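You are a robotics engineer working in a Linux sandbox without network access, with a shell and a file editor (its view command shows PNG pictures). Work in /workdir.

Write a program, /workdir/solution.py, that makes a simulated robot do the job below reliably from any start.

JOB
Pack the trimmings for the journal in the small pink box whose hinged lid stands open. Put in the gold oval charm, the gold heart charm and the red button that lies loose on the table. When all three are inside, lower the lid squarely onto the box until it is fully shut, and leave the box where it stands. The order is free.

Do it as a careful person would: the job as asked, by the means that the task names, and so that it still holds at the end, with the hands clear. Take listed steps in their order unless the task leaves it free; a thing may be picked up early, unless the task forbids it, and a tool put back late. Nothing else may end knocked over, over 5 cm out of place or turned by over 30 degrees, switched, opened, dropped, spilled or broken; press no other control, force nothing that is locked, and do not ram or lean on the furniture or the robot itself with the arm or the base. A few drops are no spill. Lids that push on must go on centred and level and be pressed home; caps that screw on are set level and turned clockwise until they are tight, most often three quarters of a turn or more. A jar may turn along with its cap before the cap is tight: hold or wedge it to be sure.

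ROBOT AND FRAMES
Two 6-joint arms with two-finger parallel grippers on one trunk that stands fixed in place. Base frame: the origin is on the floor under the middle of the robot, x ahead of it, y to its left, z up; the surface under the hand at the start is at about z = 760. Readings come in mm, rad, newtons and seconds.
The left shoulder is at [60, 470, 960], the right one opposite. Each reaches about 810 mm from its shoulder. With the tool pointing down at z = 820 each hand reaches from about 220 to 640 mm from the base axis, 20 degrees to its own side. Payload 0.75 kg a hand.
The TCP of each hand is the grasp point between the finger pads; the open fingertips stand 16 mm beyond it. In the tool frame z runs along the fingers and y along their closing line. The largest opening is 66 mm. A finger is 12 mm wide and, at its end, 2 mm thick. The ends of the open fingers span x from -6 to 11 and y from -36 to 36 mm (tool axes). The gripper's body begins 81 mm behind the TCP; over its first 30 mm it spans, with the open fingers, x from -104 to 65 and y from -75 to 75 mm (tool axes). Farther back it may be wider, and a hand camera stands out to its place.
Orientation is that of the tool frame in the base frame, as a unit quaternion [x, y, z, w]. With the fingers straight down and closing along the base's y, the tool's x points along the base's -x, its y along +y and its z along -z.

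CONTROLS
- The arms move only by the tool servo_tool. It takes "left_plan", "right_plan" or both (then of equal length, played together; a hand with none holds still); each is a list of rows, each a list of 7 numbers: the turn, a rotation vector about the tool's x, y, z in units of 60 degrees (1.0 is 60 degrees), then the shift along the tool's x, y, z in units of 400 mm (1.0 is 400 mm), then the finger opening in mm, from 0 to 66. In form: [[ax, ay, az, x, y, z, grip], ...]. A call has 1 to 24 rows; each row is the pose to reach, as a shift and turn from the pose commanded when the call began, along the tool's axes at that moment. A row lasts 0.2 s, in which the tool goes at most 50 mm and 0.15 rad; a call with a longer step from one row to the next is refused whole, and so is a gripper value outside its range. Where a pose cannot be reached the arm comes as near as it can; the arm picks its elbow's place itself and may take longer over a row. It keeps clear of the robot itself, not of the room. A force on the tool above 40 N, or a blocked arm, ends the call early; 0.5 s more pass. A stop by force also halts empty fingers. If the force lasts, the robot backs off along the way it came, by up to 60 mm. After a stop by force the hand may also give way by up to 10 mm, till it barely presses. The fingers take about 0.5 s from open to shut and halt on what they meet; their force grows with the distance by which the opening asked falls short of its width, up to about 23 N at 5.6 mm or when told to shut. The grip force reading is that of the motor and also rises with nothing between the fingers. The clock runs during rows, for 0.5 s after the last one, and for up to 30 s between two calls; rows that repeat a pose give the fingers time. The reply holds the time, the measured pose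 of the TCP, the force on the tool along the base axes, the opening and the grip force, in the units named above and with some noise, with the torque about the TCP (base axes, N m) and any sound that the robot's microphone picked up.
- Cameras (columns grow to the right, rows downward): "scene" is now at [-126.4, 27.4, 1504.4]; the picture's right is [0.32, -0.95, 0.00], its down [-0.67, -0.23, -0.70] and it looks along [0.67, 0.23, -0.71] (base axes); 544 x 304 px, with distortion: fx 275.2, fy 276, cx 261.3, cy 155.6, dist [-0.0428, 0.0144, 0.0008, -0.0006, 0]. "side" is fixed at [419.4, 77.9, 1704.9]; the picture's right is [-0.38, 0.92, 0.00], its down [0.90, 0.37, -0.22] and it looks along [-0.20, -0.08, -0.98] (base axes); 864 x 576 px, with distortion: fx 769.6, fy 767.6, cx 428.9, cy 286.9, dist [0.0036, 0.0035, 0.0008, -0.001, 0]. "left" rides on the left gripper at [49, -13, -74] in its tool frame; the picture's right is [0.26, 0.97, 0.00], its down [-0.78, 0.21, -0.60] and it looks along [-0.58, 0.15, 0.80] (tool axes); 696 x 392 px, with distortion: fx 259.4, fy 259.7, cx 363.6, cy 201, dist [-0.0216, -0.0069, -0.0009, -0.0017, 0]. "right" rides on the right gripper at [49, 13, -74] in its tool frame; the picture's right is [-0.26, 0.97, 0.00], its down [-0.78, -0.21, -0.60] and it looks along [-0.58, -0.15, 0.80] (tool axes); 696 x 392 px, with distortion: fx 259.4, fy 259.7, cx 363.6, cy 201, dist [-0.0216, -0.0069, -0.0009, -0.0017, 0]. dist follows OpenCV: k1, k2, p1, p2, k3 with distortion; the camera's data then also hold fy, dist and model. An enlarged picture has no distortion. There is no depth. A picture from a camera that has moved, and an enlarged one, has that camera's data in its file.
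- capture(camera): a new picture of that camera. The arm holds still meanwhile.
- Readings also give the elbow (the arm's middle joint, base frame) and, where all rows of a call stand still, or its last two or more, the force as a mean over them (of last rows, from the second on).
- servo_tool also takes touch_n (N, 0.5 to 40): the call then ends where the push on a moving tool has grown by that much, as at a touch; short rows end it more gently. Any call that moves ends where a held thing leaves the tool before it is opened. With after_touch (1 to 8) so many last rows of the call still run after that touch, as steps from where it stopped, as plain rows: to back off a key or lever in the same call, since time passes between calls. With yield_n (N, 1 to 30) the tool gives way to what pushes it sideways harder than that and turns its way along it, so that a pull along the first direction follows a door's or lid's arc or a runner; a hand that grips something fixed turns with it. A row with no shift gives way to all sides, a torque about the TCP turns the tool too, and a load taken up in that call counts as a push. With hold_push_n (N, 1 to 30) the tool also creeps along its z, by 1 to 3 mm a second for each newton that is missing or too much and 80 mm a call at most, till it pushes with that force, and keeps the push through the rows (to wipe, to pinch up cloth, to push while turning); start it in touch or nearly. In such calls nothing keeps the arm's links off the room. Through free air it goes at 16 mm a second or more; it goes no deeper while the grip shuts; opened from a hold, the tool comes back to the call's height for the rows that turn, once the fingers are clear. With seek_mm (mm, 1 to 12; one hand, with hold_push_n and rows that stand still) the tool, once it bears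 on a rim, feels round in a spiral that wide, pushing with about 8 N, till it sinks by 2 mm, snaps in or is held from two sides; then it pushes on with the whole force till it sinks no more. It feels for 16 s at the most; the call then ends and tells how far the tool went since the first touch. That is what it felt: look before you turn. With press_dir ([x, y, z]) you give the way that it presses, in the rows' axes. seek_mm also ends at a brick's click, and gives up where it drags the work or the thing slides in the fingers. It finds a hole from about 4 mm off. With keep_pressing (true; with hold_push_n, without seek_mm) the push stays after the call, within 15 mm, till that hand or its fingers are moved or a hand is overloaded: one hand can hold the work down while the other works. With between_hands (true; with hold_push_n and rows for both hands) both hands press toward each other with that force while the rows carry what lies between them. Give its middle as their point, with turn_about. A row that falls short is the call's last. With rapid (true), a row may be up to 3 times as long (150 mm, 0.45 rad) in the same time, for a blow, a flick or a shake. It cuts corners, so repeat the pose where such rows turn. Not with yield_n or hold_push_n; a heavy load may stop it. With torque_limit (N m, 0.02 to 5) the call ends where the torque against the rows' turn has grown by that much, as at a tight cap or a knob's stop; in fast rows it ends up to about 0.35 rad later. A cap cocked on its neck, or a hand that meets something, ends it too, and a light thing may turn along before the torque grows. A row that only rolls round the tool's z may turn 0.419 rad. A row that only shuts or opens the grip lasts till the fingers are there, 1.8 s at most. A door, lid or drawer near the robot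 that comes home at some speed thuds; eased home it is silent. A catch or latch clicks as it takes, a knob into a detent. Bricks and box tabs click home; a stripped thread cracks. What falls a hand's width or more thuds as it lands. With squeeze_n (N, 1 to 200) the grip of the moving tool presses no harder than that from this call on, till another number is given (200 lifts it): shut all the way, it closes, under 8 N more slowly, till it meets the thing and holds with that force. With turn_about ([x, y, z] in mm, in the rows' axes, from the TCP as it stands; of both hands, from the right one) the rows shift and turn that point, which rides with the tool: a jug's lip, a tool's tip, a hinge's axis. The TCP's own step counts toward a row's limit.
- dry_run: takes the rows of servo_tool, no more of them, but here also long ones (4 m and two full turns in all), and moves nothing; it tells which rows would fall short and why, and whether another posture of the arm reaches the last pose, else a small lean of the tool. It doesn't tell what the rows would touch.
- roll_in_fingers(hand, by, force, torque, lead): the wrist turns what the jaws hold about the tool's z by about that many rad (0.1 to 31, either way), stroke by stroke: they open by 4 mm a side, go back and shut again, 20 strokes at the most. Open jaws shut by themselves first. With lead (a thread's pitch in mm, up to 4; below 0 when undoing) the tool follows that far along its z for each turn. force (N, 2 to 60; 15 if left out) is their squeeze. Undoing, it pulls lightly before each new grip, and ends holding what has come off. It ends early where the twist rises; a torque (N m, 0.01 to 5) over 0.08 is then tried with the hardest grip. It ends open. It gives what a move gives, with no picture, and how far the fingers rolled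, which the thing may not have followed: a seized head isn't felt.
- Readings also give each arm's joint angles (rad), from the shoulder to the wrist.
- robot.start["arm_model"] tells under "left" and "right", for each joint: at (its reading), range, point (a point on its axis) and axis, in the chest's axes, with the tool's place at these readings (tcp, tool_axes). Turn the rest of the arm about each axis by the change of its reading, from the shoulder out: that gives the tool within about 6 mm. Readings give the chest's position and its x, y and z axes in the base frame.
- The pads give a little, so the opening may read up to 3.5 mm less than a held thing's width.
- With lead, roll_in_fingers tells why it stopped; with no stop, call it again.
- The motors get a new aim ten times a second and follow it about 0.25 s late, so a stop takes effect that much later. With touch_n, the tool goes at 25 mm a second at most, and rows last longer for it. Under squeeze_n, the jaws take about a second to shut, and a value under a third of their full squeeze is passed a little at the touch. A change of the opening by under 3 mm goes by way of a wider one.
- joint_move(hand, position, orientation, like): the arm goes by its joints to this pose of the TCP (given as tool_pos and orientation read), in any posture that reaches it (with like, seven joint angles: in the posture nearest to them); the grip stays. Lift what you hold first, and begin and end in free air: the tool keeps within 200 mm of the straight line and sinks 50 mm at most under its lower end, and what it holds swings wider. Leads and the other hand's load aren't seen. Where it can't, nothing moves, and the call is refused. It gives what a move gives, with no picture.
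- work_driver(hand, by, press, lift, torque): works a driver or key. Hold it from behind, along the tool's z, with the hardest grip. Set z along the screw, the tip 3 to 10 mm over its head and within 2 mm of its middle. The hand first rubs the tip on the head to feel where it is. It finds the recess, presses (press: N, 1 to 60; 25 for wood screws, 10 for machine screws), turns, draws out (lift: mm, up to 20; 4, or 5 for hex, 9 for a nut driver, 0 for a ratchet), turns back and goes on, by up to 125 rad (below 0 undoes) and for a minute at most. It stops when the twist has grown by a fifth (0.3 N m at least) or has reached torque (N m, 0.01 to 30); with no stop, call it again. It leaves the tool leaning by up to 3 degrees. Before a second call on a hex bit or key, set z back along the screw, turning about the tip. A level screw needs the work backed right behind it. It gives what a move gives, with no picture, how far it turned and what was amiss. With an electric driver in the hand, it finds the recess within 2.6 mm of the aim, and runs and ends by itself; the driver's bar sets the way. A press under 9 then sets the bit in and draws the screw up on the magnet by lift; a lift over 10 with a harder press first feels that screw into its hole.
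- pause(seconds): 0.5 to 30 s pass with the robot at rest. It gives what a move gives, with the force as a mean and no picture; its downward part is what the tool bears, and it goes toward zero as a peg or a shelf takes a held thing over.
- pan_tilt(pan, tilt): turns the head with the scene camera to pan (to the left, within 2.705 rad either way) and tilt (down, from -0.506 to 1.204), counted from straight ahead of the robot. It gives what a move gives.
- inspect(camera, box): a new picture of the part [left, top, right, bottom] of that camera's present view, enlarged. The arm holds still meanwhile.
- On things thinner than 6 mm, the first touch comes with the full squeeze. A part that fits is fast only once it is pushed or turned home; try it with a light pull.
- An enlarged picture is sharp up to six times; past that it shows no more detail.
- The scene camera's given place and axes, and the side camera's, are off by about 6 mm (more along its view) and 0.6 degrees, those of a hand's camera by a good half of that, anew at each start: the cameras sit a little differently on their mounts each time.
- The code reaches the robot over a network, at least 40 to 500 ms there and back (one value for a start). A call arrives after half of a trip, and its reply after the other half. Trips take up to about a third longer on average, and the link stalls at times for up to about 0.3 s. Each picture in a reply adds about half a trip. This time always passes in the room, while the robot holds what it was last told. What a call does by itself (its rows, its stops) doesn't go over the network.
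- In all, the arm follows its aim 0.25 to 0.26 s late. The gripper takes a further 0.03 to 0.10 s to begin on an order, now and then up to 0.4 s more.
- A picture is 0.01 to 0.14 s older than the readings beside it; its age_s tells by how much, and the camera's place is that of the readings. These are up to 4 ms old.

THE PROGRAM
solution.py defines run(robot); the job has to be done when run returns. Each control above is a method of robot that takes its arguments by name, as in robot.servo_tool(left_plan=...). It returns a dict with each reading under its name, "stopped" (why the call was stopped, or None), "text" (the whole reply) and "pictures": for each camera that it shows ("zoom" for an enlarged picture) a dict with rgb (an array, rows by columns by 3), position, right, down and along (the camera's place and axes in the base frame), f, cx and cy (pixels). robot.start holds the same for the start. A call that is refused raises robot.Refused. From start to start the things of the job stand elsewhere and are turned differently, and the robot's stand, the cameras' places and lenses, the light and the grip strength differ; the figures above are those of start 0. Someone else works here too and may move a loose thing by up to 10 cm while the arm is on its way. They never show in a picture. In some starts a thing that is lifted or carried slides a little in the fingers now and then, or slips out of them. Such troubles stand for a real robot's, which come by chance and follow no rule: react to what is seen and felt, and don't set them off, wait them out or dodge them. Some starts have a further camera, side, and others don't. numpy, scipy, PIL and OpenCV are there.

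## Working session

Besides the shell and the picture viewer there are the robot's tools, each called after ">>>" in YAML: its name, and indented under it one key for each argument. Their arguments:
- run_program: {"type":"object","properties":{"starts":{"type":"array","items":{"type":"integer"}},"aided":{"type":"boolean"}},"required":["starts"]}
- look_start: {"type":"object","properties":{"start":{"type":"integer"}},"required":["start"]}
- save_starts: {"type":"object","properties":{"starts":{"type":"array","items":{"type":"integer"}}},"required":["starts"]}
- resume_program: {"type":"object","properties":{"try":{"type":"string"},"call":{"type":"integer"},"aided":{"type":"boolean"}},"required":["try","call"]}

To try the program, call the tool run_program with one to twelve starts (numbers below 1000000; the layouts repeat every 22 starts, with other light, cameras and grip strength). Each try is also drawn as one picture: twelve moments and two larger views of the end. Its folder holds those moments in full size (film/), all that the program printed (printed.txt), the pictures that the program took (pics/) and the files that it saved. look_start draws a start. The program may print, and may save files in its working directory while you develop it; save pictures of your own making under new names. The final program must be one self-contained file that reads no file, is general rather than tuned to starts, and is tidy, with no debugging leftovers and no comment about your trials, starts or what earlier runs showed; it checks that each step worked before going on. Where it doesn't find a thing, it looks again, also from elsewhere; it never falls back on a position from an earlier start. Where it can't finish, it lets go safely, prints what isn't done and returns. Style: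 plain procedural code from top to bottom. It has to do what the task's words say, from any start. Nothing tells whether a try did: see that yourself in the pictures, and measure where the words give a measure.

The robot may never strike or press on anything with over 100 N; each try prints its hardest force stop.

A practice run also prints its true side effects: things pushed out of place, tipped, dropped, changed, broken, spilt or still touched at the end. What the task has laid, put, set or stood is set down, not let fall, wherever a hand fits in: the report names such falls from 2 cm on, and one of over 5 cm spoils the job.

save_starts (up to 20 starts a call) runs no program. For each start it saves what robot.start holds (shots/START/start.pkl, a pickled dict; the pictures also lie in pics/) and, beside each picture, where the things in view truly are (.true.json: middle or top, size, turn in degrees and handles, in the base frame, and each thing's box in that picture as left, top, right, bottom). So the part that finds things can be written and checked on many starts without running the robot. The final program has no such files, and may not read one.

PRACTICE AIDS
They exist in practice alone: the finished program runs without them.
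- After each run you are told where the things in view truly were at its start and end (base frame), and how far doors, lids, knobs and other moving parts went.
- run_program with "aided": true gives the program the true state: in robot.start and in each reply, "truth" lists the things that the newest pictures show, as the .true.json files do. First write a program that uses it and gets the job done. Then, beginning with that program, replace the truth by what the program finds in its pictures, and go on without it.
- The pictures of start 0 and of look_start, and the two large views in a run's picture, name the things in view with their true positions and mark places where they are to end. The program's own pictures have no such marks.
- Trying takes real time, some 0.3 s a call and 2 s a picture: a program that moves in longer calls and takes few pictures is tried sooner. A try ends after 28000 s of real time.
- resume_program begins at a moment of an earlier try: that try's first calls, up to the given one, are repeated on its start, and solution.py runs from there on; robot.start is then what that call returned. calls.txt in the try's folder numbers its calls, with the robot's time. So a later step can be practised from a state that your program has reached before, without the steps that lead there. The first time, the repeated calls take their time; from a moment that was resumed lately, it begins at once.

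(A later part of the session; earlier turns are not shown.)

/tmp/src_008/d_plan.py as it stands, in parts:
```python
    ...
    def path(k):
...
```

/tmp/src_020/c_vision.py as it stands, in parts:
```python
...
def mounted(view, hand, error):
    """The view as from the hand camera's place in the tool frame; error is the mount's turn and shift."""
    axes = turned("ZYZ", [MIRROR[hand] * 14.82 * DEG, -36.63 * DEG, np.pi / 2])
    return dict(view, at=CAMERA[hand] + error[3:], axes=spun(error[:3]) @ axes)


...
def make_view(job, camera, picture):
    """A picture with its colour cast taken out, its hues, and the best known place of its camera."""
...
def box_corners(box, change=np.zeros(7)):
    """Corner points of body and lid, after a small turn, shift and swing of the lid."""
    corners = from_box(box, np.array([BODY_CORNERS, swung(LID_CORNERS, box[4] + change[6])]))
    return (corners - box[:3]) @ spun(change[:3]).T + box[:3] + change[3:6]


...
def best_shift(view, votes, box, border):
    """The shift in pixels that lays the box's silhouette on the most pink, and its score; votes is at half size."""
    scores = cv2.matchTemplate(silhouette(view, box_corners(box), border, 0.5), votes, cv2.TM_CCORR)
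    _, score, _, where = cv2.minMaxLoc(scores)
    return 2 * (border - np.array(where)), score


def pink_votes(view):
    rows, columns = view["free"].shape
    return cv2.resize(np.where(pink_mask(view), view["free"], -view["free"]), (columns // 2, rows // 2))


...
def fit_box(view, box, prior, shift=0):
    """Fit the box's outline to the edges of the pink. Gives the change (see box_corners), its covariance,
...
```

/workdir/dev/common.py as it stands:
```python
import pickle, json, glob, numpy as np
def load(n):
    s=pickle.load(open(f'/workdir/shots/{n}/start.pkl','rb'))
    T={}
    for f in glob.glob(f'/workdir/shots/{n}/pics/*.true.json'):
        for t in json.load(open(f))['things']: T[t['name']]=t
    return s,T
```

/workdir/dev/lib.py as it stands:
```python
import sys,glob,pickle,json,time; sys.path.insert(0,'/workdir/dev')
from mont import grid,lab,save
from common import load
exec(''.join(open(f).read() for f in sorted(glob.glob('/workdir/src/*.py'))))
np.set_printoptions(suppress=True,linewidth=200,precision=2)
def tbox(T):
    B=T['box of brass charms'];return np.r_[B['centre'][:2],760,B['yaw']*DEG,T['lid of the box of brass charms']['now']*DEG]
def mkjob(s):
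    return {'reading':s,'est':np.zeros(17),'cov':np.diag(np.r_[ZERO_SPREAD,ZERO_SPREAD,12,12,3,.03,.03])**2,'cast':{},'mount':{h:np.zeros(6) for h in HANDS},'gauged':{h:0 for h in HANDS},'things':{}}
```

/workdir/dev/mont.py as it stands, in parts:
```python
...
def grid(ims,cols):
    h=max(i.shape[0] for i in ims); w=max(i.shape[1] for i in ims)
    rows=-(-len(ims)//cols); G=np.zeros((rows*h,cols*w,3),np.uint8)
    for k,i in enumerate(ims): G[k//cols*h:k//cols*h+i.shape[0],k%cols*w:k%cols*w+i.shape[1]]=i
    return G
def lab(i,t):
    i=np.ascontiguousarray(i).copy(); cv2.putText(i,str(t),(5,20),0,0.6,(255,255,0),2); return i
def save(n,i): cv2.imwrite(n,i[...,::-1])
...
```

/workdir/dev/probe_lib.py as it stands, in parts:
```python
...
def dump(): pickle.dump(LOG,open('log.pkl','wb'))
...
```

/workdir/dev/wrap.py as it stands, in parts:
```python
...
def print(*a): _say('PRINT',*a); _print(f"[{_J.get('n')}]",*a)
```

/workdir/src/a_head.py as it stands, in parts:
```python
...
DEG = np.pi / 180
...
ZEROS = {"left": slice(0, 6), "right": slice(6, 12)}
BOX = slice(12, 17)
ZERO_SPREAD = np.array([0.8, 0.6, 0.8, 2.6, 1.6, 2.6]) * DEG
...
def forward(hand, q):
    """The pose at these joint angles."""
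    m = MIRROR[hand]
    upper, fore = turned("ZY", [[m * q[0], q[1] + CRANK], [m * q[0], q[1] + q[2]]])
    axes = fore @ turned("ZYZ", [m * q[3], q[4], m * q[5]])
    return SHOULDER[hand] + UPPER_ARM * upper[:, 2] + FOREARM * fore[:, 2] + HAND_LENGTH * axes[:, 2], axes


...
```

View /workdir/dev/m.png

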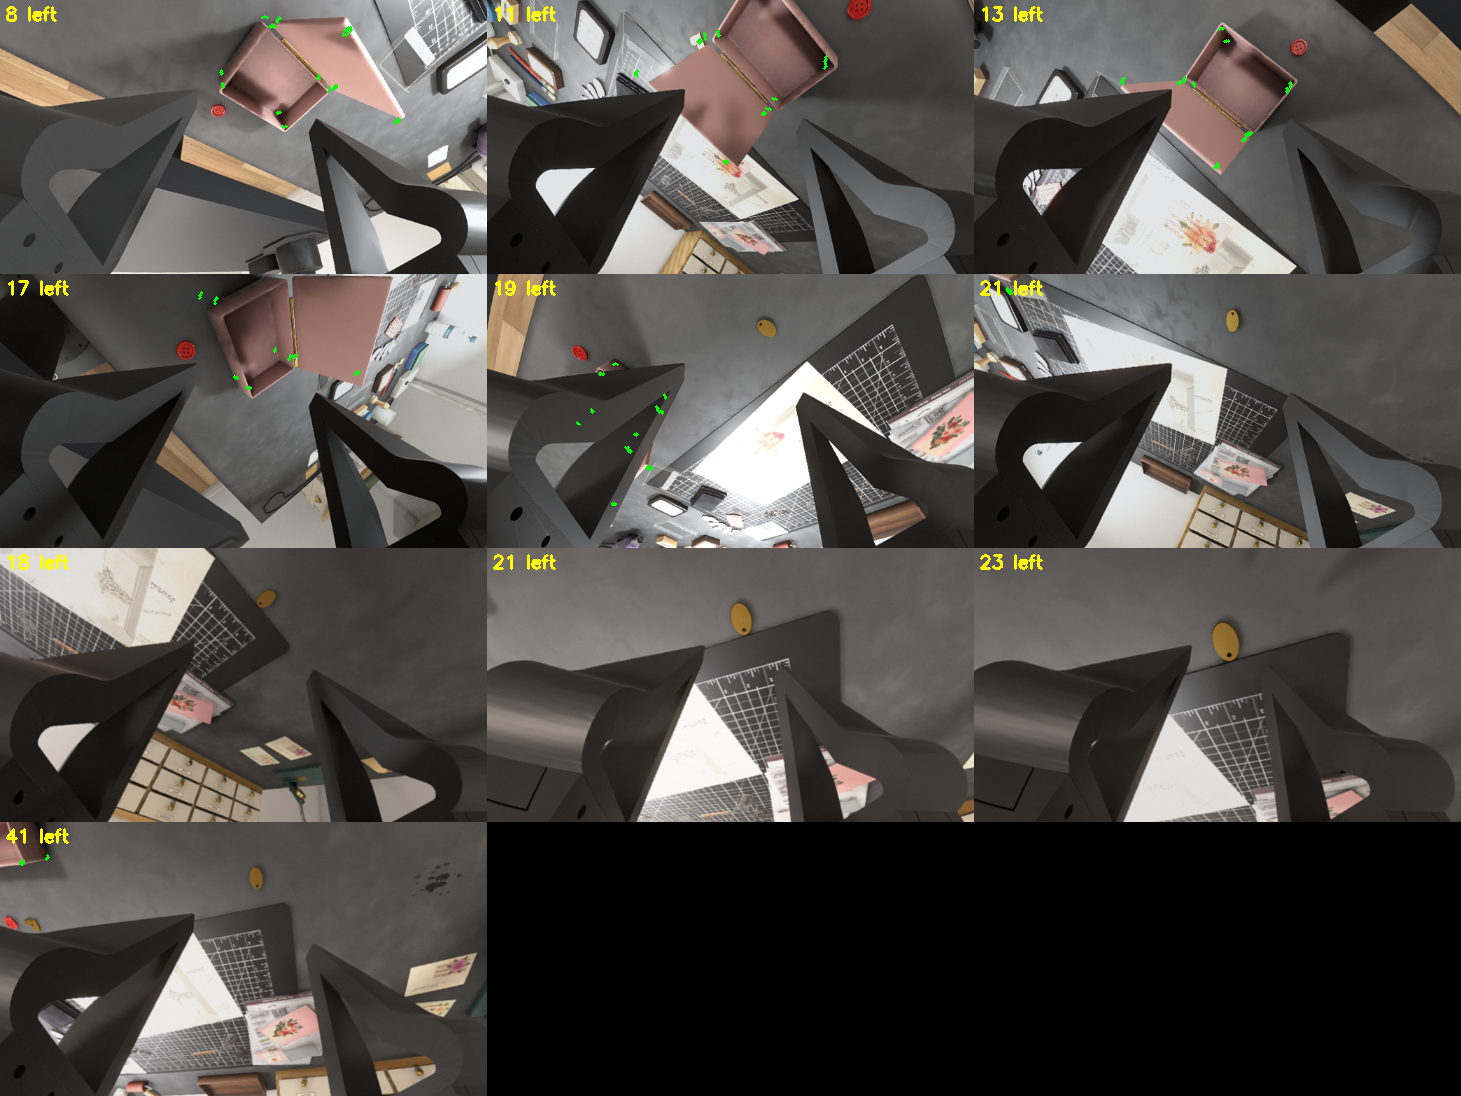

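```bash
cd /workdir && cat > dev/col_cal.py <<'E'
from lp import *
import os
out=pickle.load(open('/tmp/cal.pkl','rb')) if os.path.exists('/tmp/cal.pkl') else []
have={e['run'] for e in out}
for d in sorted(glob.glob('/workdir/runs/0*_start*')):
    if d.split('/')[-1] in have or int(d.split('/')[-1][:3])<18: continue
    try: L=pickle.load(open(d+'/log.pkl','rb'))
    except Exception as e: continue
    ns=[n for n,(k,w,r,st) in enumerate(L) if r.get('pictures') and 'bring_in' in w and 'camera' in st['kw']]
    for i in range(0,len(ns)-3,4):
        g=ns[i:i+4]; n=g[-1]
        last=[x[2] for x in L[:n+1] if 'left_tool_pos' in x[2]][-1]
        out.append(dict(run=d.split('/')[-1],n=n,st=L[n][3],after=L[n+1][3],pics=[list(L[m][2]['pictures'].values())[0] for m in g],reading={a:b for a,b in last.items() if a not in('pictures','truth')},truth=L[n][2].get('truth')))
for e in out:
    h=e['st']['kw']['camera']; m=e['after']['mount'][h]
    print(e['run'][-8:],h[0],m[:3]/DEG,m[3:],e['after']['est'][ZEROS[h]]/DEG)
pickle.dump(out,open('/tmp/cal.pkl','wb'))
E
python dev/col_cal.py | tail -27
```

```text
start131 r [ 0.08 -0.17  0.17] [ 1.83  2.01 -2.15] [-0.2   0.24 -0.05  0.87  1.5   1.09]
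start220 l [-0.25  0.31 -0.17] [-1.05  3.5   2.22] [-0.25 -0.13 -0.11  3.45  1.    2.99]
start220 r [ 0.2  -0.5  -0.11] [3.4  1.25 3.23] [ 0.03  0.05 -0.03  0.11  0.75 -1.03]
start221 l [ 0.04 -0.32 -0.24] [ 0.46 -5.44 -8.04] [-0.14 -0.28  0.2  -0.56  1.21 -2.49]
start221 l [-0.01 -0.32 -0.32] [ 0.44 -5.59 -8.04] [-0.14 -0.42  0.41 -0.34  1.07 -1.89]
start222 l [ 0.05 -0.07  0.26] [ 0.8  -0.51  0.05] [ 0.47 -0.25 -0.07 -4.54 -0.98 -1.93]
start222 l [ 0.05 -0.07  0.25] [ 0.82 -0.54  0.02] [ 0.51 -0.42  0.07 -4.73 -1.16 -1.78]
start222 r [ 0.17 -0.   -0.04] [-5.89 -2.5   4.28] [-0.23  0.02  0.09  0.49 -0.73 -0.79]
start223 l [-0.12  0.11  0.09] [ 1.48 -2.16 -2.72] [ 0.14  0.06  0.12 -1.77 -0.07  2.22]
start223 r [ 0.27 -0.21 -0.09] [-2.39 -0.91  1.18] [-0.07  0.51 -0.21 -0.42  1.01 -0.58]
start224 l [-0.16 -0.23  0.13] [-0.47 -0.6   2.52] [ 0.12 -0.04  0.52 -4.59  0.62  0.25]
start224 r [-0.03 -0.03  0.29] [1.85 1.87 2.64] [ 0.23  0.17 -0.09 -0.54  0.03  0.11]
start225 l [-0.08 -0.3  -0.44] [-0.03 -3.86  0.23] [ 0.55  0.54 -0.65 -5.28 -2.73  1.48]
start225 r [-0.01  0.01  0.75] [-3.37 -1.75  7.95] [-0.34  0.34 -0.72  1.28 -0.37 -3.06]
start226 l [-0.29  0.2  -0.42] [-1.8   1.35  3.34] [-0.24  0.03 -0.39  3.86  0.09  1.51]
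start226 r [ 0.28 -0.1  -0.41] [ 1.87  1.62 -1.86] [-0.03  0.11  0.14 -0.74  0.98  1.85]
start227 l [-0.22  0.02  0.03] [-1.12 -1.17 -0.51] [-0.43 -0.49  0.11  1.97  0.26 -2.78]
start227 r [0.43 0.24 0.26] [-1.16 -1.71  1.6 ] [ 0.08 -0.32 -0.01  0.43 -0.72  4.64]
start228 l [-0.29  0.19 -0.11] [ 0.87 -2.04  1.92] [-0.19 -0.69  0.33  2.54 -0.69 -3.05]
start228 r [-0.33 -0.47  0.23] [ 0.36  0.76 -3.56] [-0.27 -0.14 -0.01  0.76  0.6  -2.67]
start229 l [-0.29  0.01 -0.13] [0.49 2.99 0.15] [ 0.16  0.02 -0.29 -1.11 -1.81  2.78]
start229 r [0.06 0.04 0.32] [-1.09  2.76 -0.39] [-0.27  0.13 -0.47  2.65 -2.71  2.26]
start230 l [-0.59  0.1   0.05] [ 0.08 -3.93 -2.68] [-0.56 -0.3   0.09  3.97  0.77 -0.68]
start231 l [-0.16  0.07 -0.34] [1.88 0.03 1.44] [-0.02  0.99 -1.98  0.28  1.28 -6.1 ]
start231 l [-0.14  0.   -0.31] [1.99 0.09 1.42] [ 0.    0.3  -0.89  0.69  1.71 -3.98]
start231 r [ 0.32 -0.31  0.15] [ 2.7   0.99 -0.76] [-0.03 -0.17 -0.23  1.34  0.88  2.79]
start230 r [ 0.04 -0.01  0.28] [ 1.16 -1.28 -2.02] [-0.45 -0.02  0.05  3.2   0.53 -0.42]
```

```bash
cd /workdir && cat > dev/t_cal.py <<'E'
import lib
from lib import *
from scipy.optimize import least_squares
C=pickle.load(open('/tmp/cal.pkl','rb'))
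def mk(e):
    st=e['st'];h=st['kw']['camera']
    job={'reading':e['reading'],'est':st['est'].copy(),'cov':st['cov'].copy(),'mount':dict(e['after']['mount']),'cast':dict(e['after']['cast']),'things':{},'aim':st['aim']}
    return job,h,[make_view(job,h,p) for p in e['pics']]
def obs(job,v):
    box=job['est'][BOX]
    sh=best_shift(v,pink_votes(v),box,30)[0]
    ch,cov,share=fit_box(v,box,np.diag([.06,.06,.1,12,12,8,.02])**2,sh)
    pts=box_corners(box,ch).reshape(-1,3)[::9]
    return (pts-v['at'])@v['axes'],share,ch
if __name__=='__main__':
  for e in C:
    if not any(a in e['run'] for a in sys.argv[1:]): continue
    job,h,V=mk(e); O=[obs(job,v) for v in V]
    print(e['run'],h,[round(o[1] or 0,2) for o in O])
    for v,o in zip(V,O): print('  q',v['joints'],'ch',o[2]*[57.3,57.3,57.3,1,1,1,57.3])
    def res(x,free):
        r=[x[:6]/ZERO_SPREAD,x[11:]/free,[(x[8]-760)/2]]
        for v,o in zip(V,O):
            at,ax=forward(h,v['joints']+x[:6]); m=mounted(v,h,job['mount'][h]+x[11:])
            p=(box_corners(x[6:11]).reshape(-1,3)[::9]-at-ax@m['at'])@(ax@m['axes'])
            r.append((p-o[0]).ravel()/2)
        return np.concatenate(r)
    for free in (np.ones(6)*1e-4,np.r_[[.03]*3,[5]*3]):
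        s=least_squares(res,np.r_[np.zeros(6),job['est'][BOX],np.zeros(6)],args=(free,),x_scale='jac')
        print('  rms %.2f'%np.sqrt(np.mean((2*s.fun[13:])**2)),s.x[:6]/DEG,s.x[6:11]*[1,1,1,57.3,57.3],s.x[11:14]/DEG,s.x[14:])
E
python dev/t_cal.py 020_start222 020_start231 020_start223
```

```text
020_start222 left [np.float64(0.9), np.float64(0.95), np.float64(0.94), np.float64(0.97)]
  q [ 0.87  0.52  1.28  0.19  1.14 -1.79] ch [-2.22  5.93  0.92 -8.18  0.26  2.08 -2.22]
  q [ 1.05  0.53  1.25 -0.12  1.    1.65] ch [-1.37  3.45  1.41 -8.08  5.73  0.1   0.41]
  q [0.74 0.68 1.03 0.58 1.32 1.07] ch [-1.89  3.37  0.76 -6.56  0.77  9.69  0.36]
  q [ 1.25  0.35  1.72 -0.62  0.76 -0.39] ch [-1.26  3.15  2.26 -1.52 12.81 -4.83  0.24]
  rms 1.39 [-0.   -0.23  0.74 -2.71 -1.05 -0.62] [381.67 -30.61 758.83 273.77 105.16] [-0.  0. -0.] [ 0. -0. -0.]
  rms 1.17 [-0.   -0.29  0.78 -2.77 -1.28 -1.27] [382.26 -31.15 759.64 272.51 104.47] [-0.51  0.63  0.69] [-0.76 -1.14 -0.3 ]
020_start222 left [np.float64(0.93), np.float64(0.96), np.float64(0.91), np.float64(0.99)]
  q [ 0.86  0.53  1.28  0.27  1.16 -1.76] ch [-0.21  1.13 -2.32 11.65 10.1   0.29 -1.98]
  q [ 1.04  0.53  1.26 -0.04  1.01  1.69] ch [ 0.3  -1.5  -1.89 15.63  9.44  6.46  0.62]
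  q [0.73 0.67 1.04 0.66 1.33 1.11] ch [ 0.36 -1.69 -1.48 15.29 13.47  0.81  0.37]
  q [ 1.19  0.67  1.04 -0.17  1.36 -0.3 ] ch [-0.22 -1.48 -1.78 16.18  6.09  8.55  0.83]
  rms 1.33 [ 0.    0.32 -0.03 -2.7  -0.95 -0.73] [383.8  -33.01 758.67 273.8  104.92] [-0.  0. -0.] [ 0. -0.  0.]
  rms 1.06 [-0.    0.35 -0.23 -2.73 -1.11 -1.23] [385.19 -35.28 758.76 272.63 104.41] [-0.49  0.96  0.7 ] [-2.5  -0.89  0.82]
020_start222 right [np.float64(0.9), np.float64(0.9), np.float64(1.0), np.float64(0.98)]
  q [0.81 0.49 1.28 0.19 1.19 1.28] ch [-0.97 -0.14  2.04 -5.14 -4.41 -1.29  0.06]
  q [ 0.75  0.37  1.54  0.22  1.07 -1.96] ch [-0.31  1.65  2.44 -7.96 -1.18 -4.83 -2.2 ]
  q [ 1.13  0.64  1.04 -0.35  1.58 -1.5 ] ch [-0.48  0.33  1.76 -4.46 -0.5   3.2  -0.51]
  q [ 1.09  0.22  1.78 -0.54  0.73 -1.12] ch [-0.83  0.2   2.23 -3.98  0.42  0.72 -0.67]
  rms 1.19 [ 0.    0.12  0.22  1.38 -0.58  0.08] [372.78 -28.52 758.54 274.61 105.01] [-0.  0. -0.] [0. 0. 0.]
  rms 1.02 [-0.   -0.01  0.38  1.34 -1.01 -0.47] [374.49 -27.49 757.75 275.38 104.24] [ 0.13  0.58 -0.27] [-1.07  0.47  1.26]
020_start223 left [np.float64(1.0), np.float64(0.91), np.float64(1.0), np.float64(0.87)]
  q [ 1.03  0.4   1.44 -0.25  1.17 -0.45] ch [  0.17   1.43  -0.65 -11.68   8.79  -0.61   0.19]
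  q [ 0.91  0.62  1.04 -0.01  1.47  1.95] ch [ -1.8    1.12  -1.18 -11.69   5.7    1.29  -1.41]
  q [0.71 0.23 1.76 0.53 0.86 0.95] ch [-1.15  0.02 -0.43 -5.76  4.97  4.01 -0.34]
  q [ 0.92  0.61  1.07 -0.    1.46 -2.75] ch [ -1.62   1.27  -1.1  -11.57   5.54   0.74  -1.09]
  rms 0.32 [ 0.    0.01  0.17 -1.62 -0.1   1.73] [381.25  57.96 759.96  23.48 104.91] [ 0. -0.  0.] [-0. -0. -0.]
  rms 0.26 [ 0.    0.06  0.13 -1.61  0.01  1.35] [380.84  58.47 760.24  23.66 104.75] [ 0.08 -0.18 -0.56] [ 0.32 -0.4  -0.5 ]
020_start223 right [np.float64(0.97), np.float64(1.0), np.float64(0.99), np.float64(0.98)]
  q [ 1.11  0.59  1.14 -0.15  1.07 -1.42] ch [ 1.61 -0.12 -0.96 -3.98  5.87  5.8  -0.69]
  q [ 1.13  0.66  1.03 -0.14  1.12  2.26] ch [ 1.69  0.37 -0.78 -5.17  5.87  5.96 -0.42]
  q [1.01 0.38 1.58 0.05 0.61 1.57] ch [ 1.81  0.1  -0.96 -2.76  4.8   7.25  0.03]
  q [ 0.87  0.39  1.61  0.47  0.79 -1.5 ] ch [ 1.07 -0.38 -1.61  0.57  2.29  6.41 -0.98]
  rms 0.31 [-0.    0.4  -0.01 -0.27  0.97 -1.24] [375.05  55.75 760.06  23.89 104.46] [-0. -0. -0.] [-0.  0.  0.]
  rms 0.28 [-0.    0.27  0.14 -0.25  0.86 -0.8 ] [375.09  56.03 759.69  23.76 104.33] [-0.12 -0.06 -0.29] [ 0.15 -0.62  1.01]
020_start231 left [np.float64(0.98), np.float64(0.84), np.float64(0.86), np.float64(0.92)]
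  q [1.06 0.62 1.08 0.13 1.23 0.5 ] ch [0.08 1.77 3.14 1.99 1.31 2.34 1.09]
  q [ 1.1   0.43  1.44 -0.15  0.92 -2.45] ch [-2.52  1.93  2.17  1.61 -7.01  0.25 -0.24]
  q [0.95 0.41 1.47 0.4  0.84 2.82] ch [-0.72  2.    2.79 -0.07  0.28 -3.5  -1.94]
  q [ 1.21  0.59  1.14 -0.18  1.08  2.35] ch [-0.96  1.25  2.22 -1.35 -3.89  4.03  0.18]
  rms 1.74 [-0.    0.95 -1.52  1.03  1.47 -5.08] [341.   -80.72 759.42  75.16 104.55] [-0. -0. -0.] [-0.  0.  0.]
  rms 1.65 [-0.    0.59 -1.32  0.92  1.   -3.8 ] [343.43 -84.13 757.13  75.07 105.28] [ 0.2  -0.32  1.39] [1.03 2.37 6.09]
020_start231 left [np.float64(0.73), np.float64(0.9), np.float64(0.93), np.float64(0.82)]
  q [ 1.21  0.61  1.09 -0.28  1.34 -1.26] ch [-0.11  1.3  -2.91 -2.94 -6.33 -0.56  1.01]
  q [ 0.96  0.3   1.75  0.44  0.69 -1.31] ch [-0.69 -2.13 -2.75  1.93 -7.14  4.11 -1.08]
  q [ 1.21  0.57  1.16 -0.18  1.07  2.45] ch [ 0.58  0.54 -3.06  0.02 -5.68  3.73  0.41]
  q [0.81 0.63 1.15 0.57 1.21 1.74] ch [-1.19 -2.17 -2.43  1.89 -3.39 -3.99 -0.4 ]
  rms 1.36 [ 0.   -0.15  0.16  1.45  1.64 -4.13] [334.88 -73.45 760.18  76.26 104.66] [0. 0. 0.] [-0. -0. -0.]
  rms 1.23 [-0.    0.29 -0.4   1.48  2.12 -2.49] [334.46 -72.38 761.67  76.82 104.16] [0.18 0.16 1.01] [-0.23  0.78 -3.44]
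020_start231 right [np.float64(0.98), np.float64(1.0), np.float64(0.94), np.float64(0.8)]
  q [ 0.96  0.41  1.4  -0.01  1.35 -0.59] ch [-0.15 -1.08  3.21  9.85  3.32 -2.63 -1.18]
  q [ 1.13  0.34  1.53 -0.26  1.17  1.22] ch [-0.34 -1.31  3.64  9.71  3.91 -0.74 -1.65]
  q [ 1.06  0.11  1.89 -0.15  0.79 -2.49] ch [-0.79 -2.37  3.09  9.93  4.5  -0.17 -2.41]
  q [ 0.99  0.44  1.34 -0.    1.36 -2.68] ch [ 0.87  1.83  2.2   7.66  3.91 -4.42  1.01]
  rms 0.85 [ 0.   -0.37  0.38  0.69  0.47  1.88] [341.96 -72.16 759.74  77.05 105.34] [-0.  0. -0.] [ 0.  0. -0.]
  rms 0.77 [ 0.   -0.29  0.32  0.74  0.55  1.7 ] [341.53 -72.62 760.24  76.56 105.25] [-0.09  0.2   0.64] [-0.7   0.74 -1.21]
```

```bash
cd /workdir && cat > dev/showfit.py <<'E'
import lib
from t_cal import *
rec=[];rec2=[]
_f=lib.fit_edges
def fe(locate,found,normals,x,prior,noise):
    r=_f(locate,found,normals,x,prior,noise); rec.append((found,r[2])); return r
lib.fit_edges=fe
_g=lib.find_edges
def ge(s,px,n,reach,ratio):
    r=_g(s,px,n,reach,ratio); rec2.append((px,r,s)); return r
lib.find_edges=ge
ims=[]
for a in sys.argv[1:]:
    run,i,k=a.split(',')
    e=[e for e in C if run in e['run']][int(i)]; job,h,V=mk(e); v=V[int(k)]; o=obs(job,v)
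    c=np.clip(rec[-1][0].mean(axis=0),[170,125],[696-170,392-125]).astype(int)-[170,125]
    for src in (e['pics'][int(k)]['rgb'],np.repeat(np.uint8(np.clip(rec2[-1][2]*5+50,0,255))[...,None],3,2)):
        im=cv2.resize(src[c[1]:c[1]+250,c[0]:c[0]+340],None,fx=2,fy=2)
        for q in rec2[-1][0]: cv2.circle(im,tuple(np.int32(np.clip((q-c)*2+1,-5000,5000))),1,(0,0,255),-1)
        for q,m in zip(*rec[-1]): cv2.circle(im,tuple(np.int32((q-c)*2+1)),1,(0,255,0) if abs(m)<.6 else (255,0,0),-1)
        ims.append(lab(im,a+' age %.2f'%e['pics'][int(k)].get('age_s',-1)))
save('/workdir/dev/m.png',grid(ims,2))
E
python dev/showfit.py 020_start222,0,0 020_start231,0,1
```

```text
(no output)
```

View /workdir/dev/m.png

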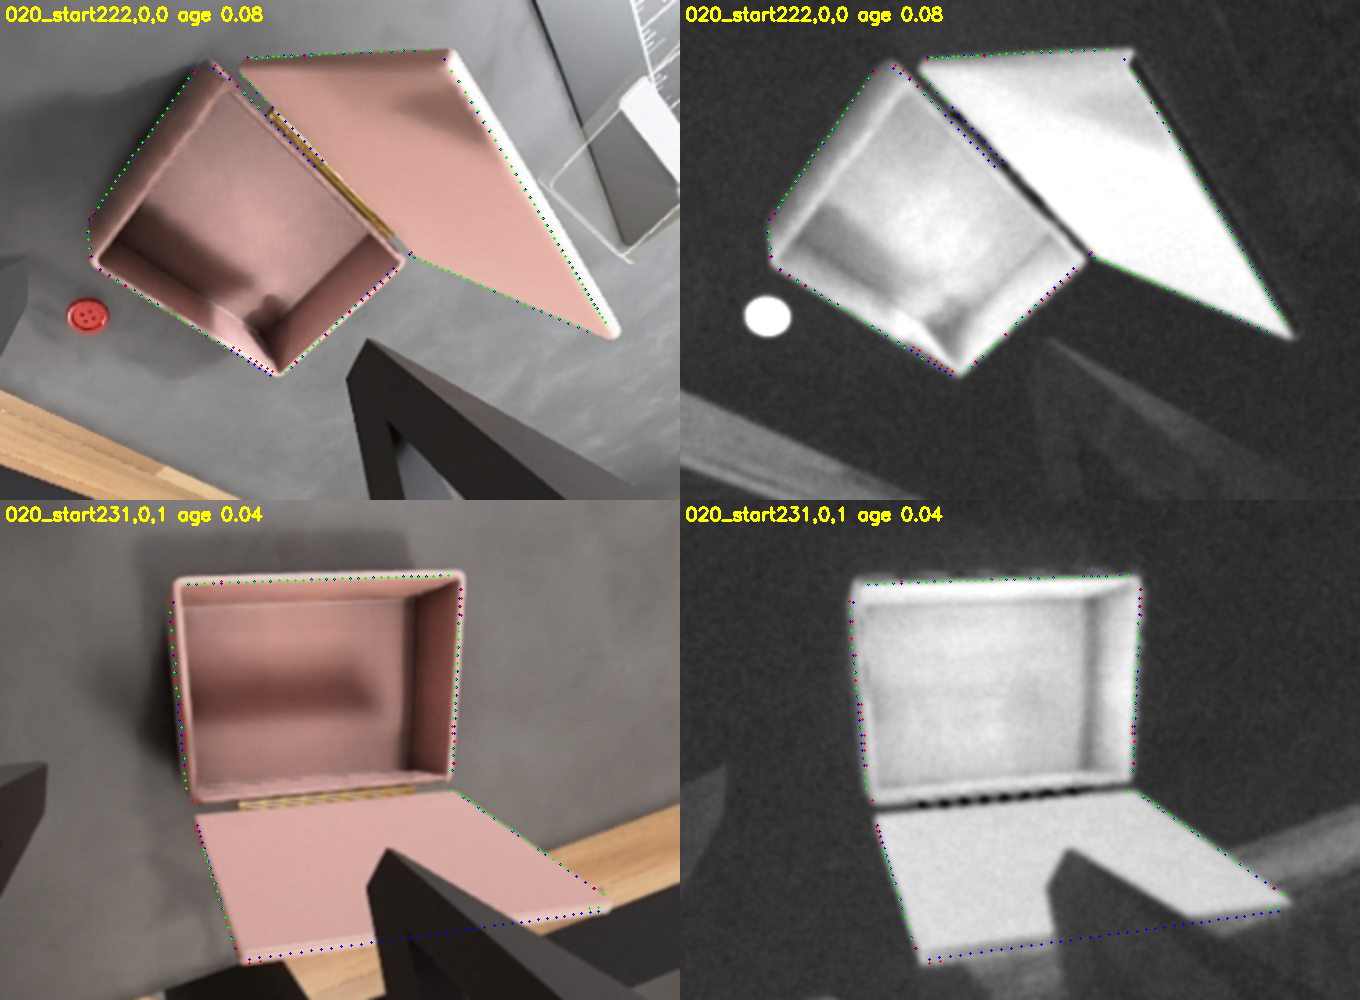

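```bash
cd /workdir; ls; wc -l src/*; cat dev/build.sh; cat src/a_head.py src/b_motion.py
```

```text
dev
pics
runs
shots
solution.py
src
start0
  205 src/a_head.py
  169 src/b_motion.py
  366 src/c_vision.py
  317 src/d_plan.py
  455 src/e_steps.py
 1512 total
#!/bin/bash
# build.sh [extra dev files...]; no args = final
cd /workdir
python - "$@" <<'P'
import sys,glob
s='\n\n'.join(open(f).read() for f in sorted(glob.glob('src/*.py')))
for f in sys.argv[1:]: s+=open('dev/'+f+'.py').read()
open('solution.py','w').write(s); compile(s,'solution.py','exec'); print(s.count('\n'),'lines')
P
"""Put the two gold charms and the red button into the pink box, then lower its lid.

The head camera finds the box. Its known shape then serves as a gauge: each hand picture of it
refines both its place and the zero errors of that arm's joints. Lengths are in mm, angles in rad.
A pose is a pair (TCP position, tool axes as columns). The box's own frame has its origin on the
table under its middle, x along the hinge, y toward the hinge and z up.
"""
from functools import cache
from itertools import product

import cv2
import numpy as np
from scipy.ndimage import map_coordinates
from scipy.sparse.csgraph import dijkstra
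from scipy.spatial.transform import Rotation

DEG = np.pi / 180
UP = np.array([0.0, 0.0, 1.0])
TABLE = 760.0

# The arms. The left one mirrors the right one in its three rolling joints.
HANDS = ("left", "right")
OTHER = {"left": "right", "right": "left"}
MIRROR = {"left": -1, "right": 1}
SHOULDER = {"left": np.array([60.0, 470, 960]), "right": np.array([60.0, -470, 960])}
UPPER_ARM, FOREARM, HAND_LENGTH, CRANK = 305.9, 300.0, 199.7, 0.1961
JOINT_LOW = np.array([-2.6, -1.2, 0.50, -1.9, 0.30, -2.9])
JOINT_HIGH = np.array([2.6, 1.16, 2.80, 1.9, 2.05, 2.9])
PLATFORM = np.array([[-400.0, -640, 700], [178, 640, 835]])

# The gripper, in the tool frame. A finger section is (z, x from, x to, y from, y to), with y
# counted outward from half the opening; the edges are those that the hand camera sees in outline.
TIP = np.array([3.0, 0, 16])
TIPS_TOGETHER = 4
FINGER = np.array([(16, -2, 9, 0, 2), (-23, -16, 17, 3, 19), (-33, -20, 23, 4, 22), (-42, -24, 29, 4, 23),
                   (-50, -26, 31, 4, 23), (-62, -26, 30, 4, 23), (-78, -26, 30, 4, 23)], float)
FINGER_EDGES = [((14.9, 15.5, -15), (8.6, 2.05, 16), 14), ((8.6, 0, 16), (-1.1, 0, 16), 5),
                ((-1.1, 0, 16), (-19.6, 5.1, -35), 18)]
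CAMERA = {"left": np.array([48.7, -12.9, -74.2]), "right": np.array([48.7, 12.9, -74.2])}
GRIPPER_BODY = [((-27, -76, -108), (27, 76, -77)), ((-36, -45, -108), (36, 45, -77)), ((30, -26, -96), (65, 26, -72)),
                ((-116, -30, -145), (-30, 30, -102)), ((-34, -36, -240), (34, 36, -108))]

# The box and its lid (as it lies when shut), as lowest and highest corners in the box's frame.
BODY = np.array([[-60, -42.5, 0], [60, 42.5, 35.5]])
LID = np.array([[-60, -50.5, 36.5], [60, 42.7, 41.5]])
HINGE = np.array([0, 44.5, 36])
WALL = 4.0
WALLS = np.array([[BODY[0], (-56, 42.5, 35.5)], [BODY[0], (60, -38.5, 35.5)],
                  [(56, -42.5, 0), BODY[1]], [(-60, 38.5, 0), BODY[1]]])
LID_LENGTH = 95.0
LID_OPEN, LID_TIPPED, LID_FALLS, LID_SHUT = 105 * DEG, 80 * DEG, 58 * DEG, 2.5 * DEG

# The trimmings: colour, length and width of the ellipse that matches the outline, and the outline's waviness.
TRIMMINGS = {"oval charm": ("gold", (27.7, 18.5), 0.01), "heart charm": ("gold", (25.3, 20.2), 0.135),
             "button": ("red", (21.7, 20.8), 0.02)}
THICK = 3.0

# Heights over the table: for looking, for free travel, and for a carried thing, which stays low in case it slips.
LOOK_HEIGHT, SAFE_HEIGHT, OVER_RIM, OVER_TABLE = 165, 150, 44, 18

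# Costs of plans: of sliding a thing out first, of handing it on by way of the table, of tipping the lid forward
# to get behind the box, of a tight plan, and of one too tight to try.
SLIDE_COST, RELAY_COST, TIPPING_COST, TIGHT, TOO_TIGHT = 3, 10, 10, 34, 45
MOST_SETBACKS = 12

# Places in the vector of estimates: joint zero errors, the box (x, y, z, yaw) and the lid's angle.
ZEROS = {"left": slice(0, 6), "right": slice(6, 12)}
BOX = slice(12, 17)
ZERO_SPREAD = np.array([0.8, 0.6, 0.8, 2.6, 1.6, 2.6]) * DEG


class Setback(Exception):
    """A step did not work out; the caller looks again and retries."""


# ---------------------------------------------------------------- geometry

def turned(axes, angles):
    return Rotation.from_euler(axes, angles).as_matrix()


def spun(vector):
    return Rotation.from_rotvec(vector).as_matrix()


def length(vectors):
    return np.linalg.norm(vectors, axis=-1)


def lattice(*axes):
    return np.array(list(product(*axes)), float)


def ring(middle, radius, count=8):
    angles = np.arange(count) * 2 * np.pi / count
    return middle + radius * np.c_[np.cos(angles), np.sin(angles), np.zeros(count)]


def forward(hand, q):
    """The pose at these joint angles."""
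    m = MIRROR[hand]
    upper, fore = turned("ZY", [[m * q[0], q[1] + CRANK], [m * q[0], q[1] + q[2]]])
    axes = fore @ turned("ZYZ", [m * q[3], q[4], m * q[5]])
    return SHOULDER[hand] + UPPER_ARM * upper[:, 2] + FOREARM * fore[:, 2] + HAND_LENGTH * axes[:, 2], axes


def inverse(hand, pose):
    """Joint angles for a pose or a stack of poses; out of reach, the elbow comes out straight."""
    at, axes = pose
    m = MIRROR[hand]
    x, y, z = (at - HAND_LENGTH * axes[..., 2] - SHOULDER[hand]).T
    heading = np.arctan2(y, x)
    cosine = (x * x + y * y + z * z - UPPER_ARM ** 2 - FOREARM ** 2) / (2 * UPPER_ARM * FOREARM)
    bend = np.arccos(np.clip(cosine, -1, 1))
    lean = np.arctan2(np.hypot(x, y), z) - np.arctan2(FOREARM * np.sin(bend), UPPER_ARM + FOREARM * np.cos(bend))
    w = np.swapaxes(turned("ZY", np.stack([heading, lean + bend], -1)), -1, -2) @ axes
    return np.stack([m * heading, lean - CRANK, bend + CRANK, m * np.arctan2(w[..., 1, 2], w[..., 0, 2]),
                     np.arccos(np.clip(w[..., 2, 2], -1, 1)), m * np.arctan2(w[..., 2, 1], -w[..., 2, 0])], -1)


def in_range(q, slack=0.0):
    slack = slack * np.array([1, 0.3, 1, 1, 1, 1])
    return np.all((q > JOINT_LOW - slack) & (q < JOINT_HIGH + slack), axis=-1)


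def tip_of(pose):
    return pose[0] + pose[1] @ TIP


def tip_at(point, axes):
    return point - axes @ TIP, axes


def backed(pose, rise):
    """The pose drawn back along the fingers till it is that much higher."""
    at, axes = pose
    return at + axes[..., 2] * rise / axes[..., 2:, 2], axes


def box_axes(box):
    c, s = np.cos(box[3]), np.sin(box[3])
    return np.array([[c, -s, 0], [s, c, 0], [0, 0, 1]])


def to_box(box, points):
    return (points - box[:3]) @ box_axes(box)


def from_box(box, points):
    return points @ box_axes(box).T + box[:3]


def rebased(pose, old_box, new_box):
    """A pose that was planned for one place of the box, carried over to another."""
    return from_box(new_box, to_box(old_box, pose[0])), box_axes(new_box) @ box_axes(old_box).T @ pose[1]


def swung(points, angle):
    """Points in the box's frame, carried along with the lid as it opens by that angle."""
    c, s = np.cos(angle), np.sin(angle)
    return (points - HINGE) @ np.array([[1, 0, 0], [0, c, -s], [0, s, c]]) + HINGE


def over_floor(box, point):
    return bool(np.all(np.abs(to_box(box, point)[:2]) < BODY[1, :2] - WALL))


def gap_to(points, low, high):
    return length(np.maximum(np.maximum(low - points, points - high), 0))


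@cache
def gripper_points(opening):
    """Points on the gripper's skin, in the tool frame."""
    points = []
    for z in np.arange(FINGER[0, 0], FINGER[-1, 0], -5):
        x0, x1, y0, y1 = [np.interp(-z, -FINGER[:, 0], FINGER[:, k]) for k in range(1, 5)]
        ys = np.array([y0, y1]) + opening / 2
        points.append(lattice(np.linspace(x0, x1, int((x1 - x0) / 10) + 2), np.r_[ys, -ys], [z]))
    for low, high in GRIPPER_BODY:
        block = lattice(*[np.linspace(a, b, int((b - a) / 14) + 2) for a, b in zip(low, high)])
        points.append(block[np.any((block == low) | (block == high), axis=1)])
    return np.vstack(points)


def clearance(box, pose, skin, avoid=()):
    """The gripper's least distance from the box, the robot's platform, the desk's litter and places to avoid."""
    world = skin @ pose[1].T + pose[0]
    points = to_box(box, world)
    gaps = [gap_to(world, *PLATFORM) - 15, np.where(skin[:, 2] < -60, points[:, 2] - 20, np.inf),
            gap_to(swung(points, -box[4]), *LID)] + [gap_to(points, *wall) for wall in WALLS]
    for place in avoid:
        offset = world - place
        gaps.append(np.hypot(np.maximum(length(offset[:, :2]) - 11, 0), np.maximum(offset[:, 2], 0)))
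    return float(np.min(np.min(gaps, axis=0) - 0.02 * (TIP[2] - skin[:, 2])))


def in_sight(box, eye, points):
    """Whether the lines from an eye to these points pass clear of the box's walls and lid."""
    clear = True
    for (low, high), angle in zip([LID, *WALLS], [box[4], 0, 0, 0, 0]):
        a, b = swung(to_box(box, eye), -angle), swung(to_box(box, points), -angle)
        t0, t1 = (low - a) / (b - a + 1e-9), (high - a) / (b - a + 1e-9)
        clear = clear & (np.minimum(t0, t1).max(axis=-1) > np.minimum(np.maximum(t0, t1).min(axis=-1), 1))
    return clear
# ---------------------------------------------------------------- moving the arms

def read_pose(job, hand):
    reading = job["reading"]
    return np.array(reading[hand + "_tool_pos"], float), Rotation.from_quat(reading[hand + "_orientation"]).as_matrix()


def joints(job, hand):
    """The arm's joint angles, corrected for their zero errors."""
    return inverse(hand, read_pose(job, hand)) + job["est"][ZEROS[hand]]


def pose_now(job, hand):
    return forward(hand, joints(job, hand))


def height_of(job, pose):
    return tip_of(pose)[2] - job["est"][BOX][2]


def upward_force(job, hand):
    return job["reading"][hand + "_force"][2]


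def holds_thing(job, hand):
    return job["grip"][hand] == 0 and 10 < job["reading"][hand + "_grip_width"] < 32


def command(job, hand, aims, grips):
    """Send commanded poses and openings, cut into steps that a row may take."""
    steps, (at, axes) = [], job["aim"][hand]
    for (next_at, next_axes), grip in zip(aims, grips):
        turn = Rotation.from_matrix(axes.T @ next_axes).as_rotvec()
        count = int(max(length(next_at - at) / 48, length(turn) / 0.145)) + 1
        steps += [(at + (next_at - at) * t, axes @ spun(turn * t), grip) for t in np.arange(1, count + 1) / count]
        at, axes = next_at, next_axes
    while steps:
        part, steps = steps[:20], steps[20:]
        at, axes = job["aim"][hand]
        rows = [np.r_[Rotation.from_matrix(axes.T @ a).as_rotvec() / (60 * DEG), (p - at) @ axes / 400, g].tolist()
                for p, a, g in part]
        reply = job["reading"] = job["robot"].servo_tool(**{hand + "_plan": rows})
        job["aim"][hand], job["grip"][hand] = part[-1][:2], part[-1][2]
        if reply["stopped"] or "out of reach" in reply["text"]:
            job["aim"][hand] = read_pose(job, hand)
            job["way"][hand] = np.zeros(6)
            raise Setback(f"the {hand} arm stopped short: {reply['stopped'] or 'out of reach'}")


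def friction_lead(q, way):
    """How far each joint's command has to lead it, to keep it moving this way against friction and weight."""
    reach = (UPPER_ARM * np.sin(q[1] + CRANK) + FOREARM * np.sin(q[1] + q[2])) / 500 - 1
    sag = np.array([0, -13 - 36 * reach, 2 + 15 * reach, 0, -3, 0])
    friction = np.array([2.5, 19 + 8 * reach, 7, 2, 4, 3.5])
    return (sag + friction * way) / 1000


def follow(job, hand, poses, grips=None):
    """Lead the hand through these poses, one to a row, starting from where it has truly got to."""
    zeros = job["est"][ZEROS[hand]]
    q, way = joints(job, hand), job["way"][hand]
    surplus = inverse(hand, job["aim"][hand]) + zeros - q - friction_lead(q, way)
    grips = list(np.broadcast_to(job["grip"][hand] if grips is None else grips, len(poses)))
    aims = []
    for pose in poses:
        goal = inverse(hand, pose)
        turns_back = (np.abs(goal - q) > 0.001) & (np.sign(goal - q) != way)
        way = np.where(turns_back, np.sign(goal - q), way)
        surplus = np.where(turns_back, 0, surplus)
        aims.append(forward(hand, goal - zeros + friction_lead(goal, way) + surplus))
        q = goal
    job["way"][hand] = way
    command(job, hand, aims + aims[-1:] * 2, grips + grips[-1:] * 2)


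def straight(start, goal, step):
    turn = Rotation.from_matrix(start[1].T @ goal[1]).as_rotvec()
    count = int(max(length(goal[0] - start[0]), 200 * length(turn)) / step) + 1
    return [(start[0] + (goal[0] - start[0]) * t, start[1] @ spun(turn * t)) for t in np.arange(1, count + 1) / count]


def sweep(hand, start, goal):
    """Poses evenly spaced in the joints, lifted where the fingertips would sag on the way."""
    q0, q1 = inverse(hand, start), inverse(hand, goal)
    count = int(np.max(np.abs(q1 - q0) / [0.06, 0.07, 0.1, 0.12, 0.1, 0.12])) + 1
    poses = []
    for t in np.arange(1, count + 1) / count:
        pose = forward(hand, q0 + (q1 - q0) * t)
        sag = (1 - t) * tip_of(start)[2] + t * tip_of(goal)[2] - tip_of(pose)[2]
        poses.append(backed(pose, max(sag, 0)))
    return poses


def glide(job, hand, goal, step=12, grip=None):
    follow(job, hand, straight(pose_now(job, hand), goal, step), grip)


def home_in(job, hand, goal):
    """Glide slowly to a pose, and again if the hand comes to rest to one side of it."""
    for _ in range(3):
        glide(job, hand, goal, 8)
        if length((pose_now(job, hand)[0] - goal[0])[:2]) < 2.5:
            return


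def set_grip(job, hand, opening):
    command(job, hand, [job["aim"][hand]] * 3, [opening] * 3)


def raised(job, hand, pose, height):
    """The pose drawn back along the fingers till their tips are that high over the table, or as high as can be."""
    poses = [backed(pose, by) for by in np.arange(height - height_of(job, pose), 0, -10)]
    return next((higher for higher in poses if in_range(inverse(hand, higher), 0.12)), pose)


def rise(job, hand, height):
    goal = raised(job, hand, pose_now(job, hand), height)
    for _ in range(2):
        if pose_now(job, hand)[0][2] < goal[0][2] - 5:
            glide(job, hand, goal, 15)


def travel(job, hand, goal, grip=None):
    """Go to a pose in free air, crossing at the least height that clears the box."""
    skin = gripper_points(max(job["reading"][hand + "_grip_width"], grip or 0))
    start = pose_now(job, hand)
    for height in range(SAFE_HEIGHT, 260, 15):
        ends = [raised(job, hand, pose, height) for pose in (start, goal)]
        if all(clearance(job["est"][BOX], pose, skin) > 14 for pose in [ends[0]] + sweep(hand, *ends)):
            rise(job, hand, height)
            follow(job, hand, sweep(hand, pose_now(job, hand), ends[1]), grip)
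            if height > height_of(job, goal) + 1:
                glide(job, hand, goal, 15)
            return
    raise Setback(f"the {hand} hand has no clear way")


def park(job, hand, outward=55 * DEG):
    """Fold the arm up to its own side of the box, clear of the other arm and of the head camera's view."""
    dx, dy = (job["est"][BOX][:3] - SHOULDER[hand])[:2]
    waist = np.clip(MIRROR[hand] * np.arctan2(dy, dx) - outward, -1.7, 0)
    q = np.array([waist, -0.3, 1.95, 0, np.pi - 1.65, 0])
    if np.max(np.abs(joints(job, hand) - q)) > 0.2:
        rise(job, hand, 170)
        follow(job, hand, sweep(hand, pose_now(job, hand), forward(hand, q)))


def nudge(job, hand, shift):
    at, axes = job["aim"][hand]
    command(job, hand, [(at + shift, axes)] * 2, [job["grip"][hand]] * 2)


def touch_down(job, hand):
    """Sink in small steps till the hand no longer follows and the force rises, then ease off to a light touch."""
    floor, friction = read_pose(job, hand)[0][2] - 18, 0
    for _ in range(20):
        before = read_pose(job, hand)[0][2]
        nudge(job, hand, (-1.5 if upward_force(job, hand) > 2 else -3) * UP)
        height = read_pose(job, hand)[0][2]
        if before - height > 0.8:
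            friction = min(upward_force(job, hand), 9)
        elif upward_force(job, hand) > max(friction + 2, 8.5):
            for _ in range(3):
                if upward_force(job, hand) > 5:
                    nudge(job, hand, (upward_force(job, hand) - 1) / 3 * UP)
            return
        if height < floor:
            break
    raise Setback("the fingertips felt nothing under them")
```

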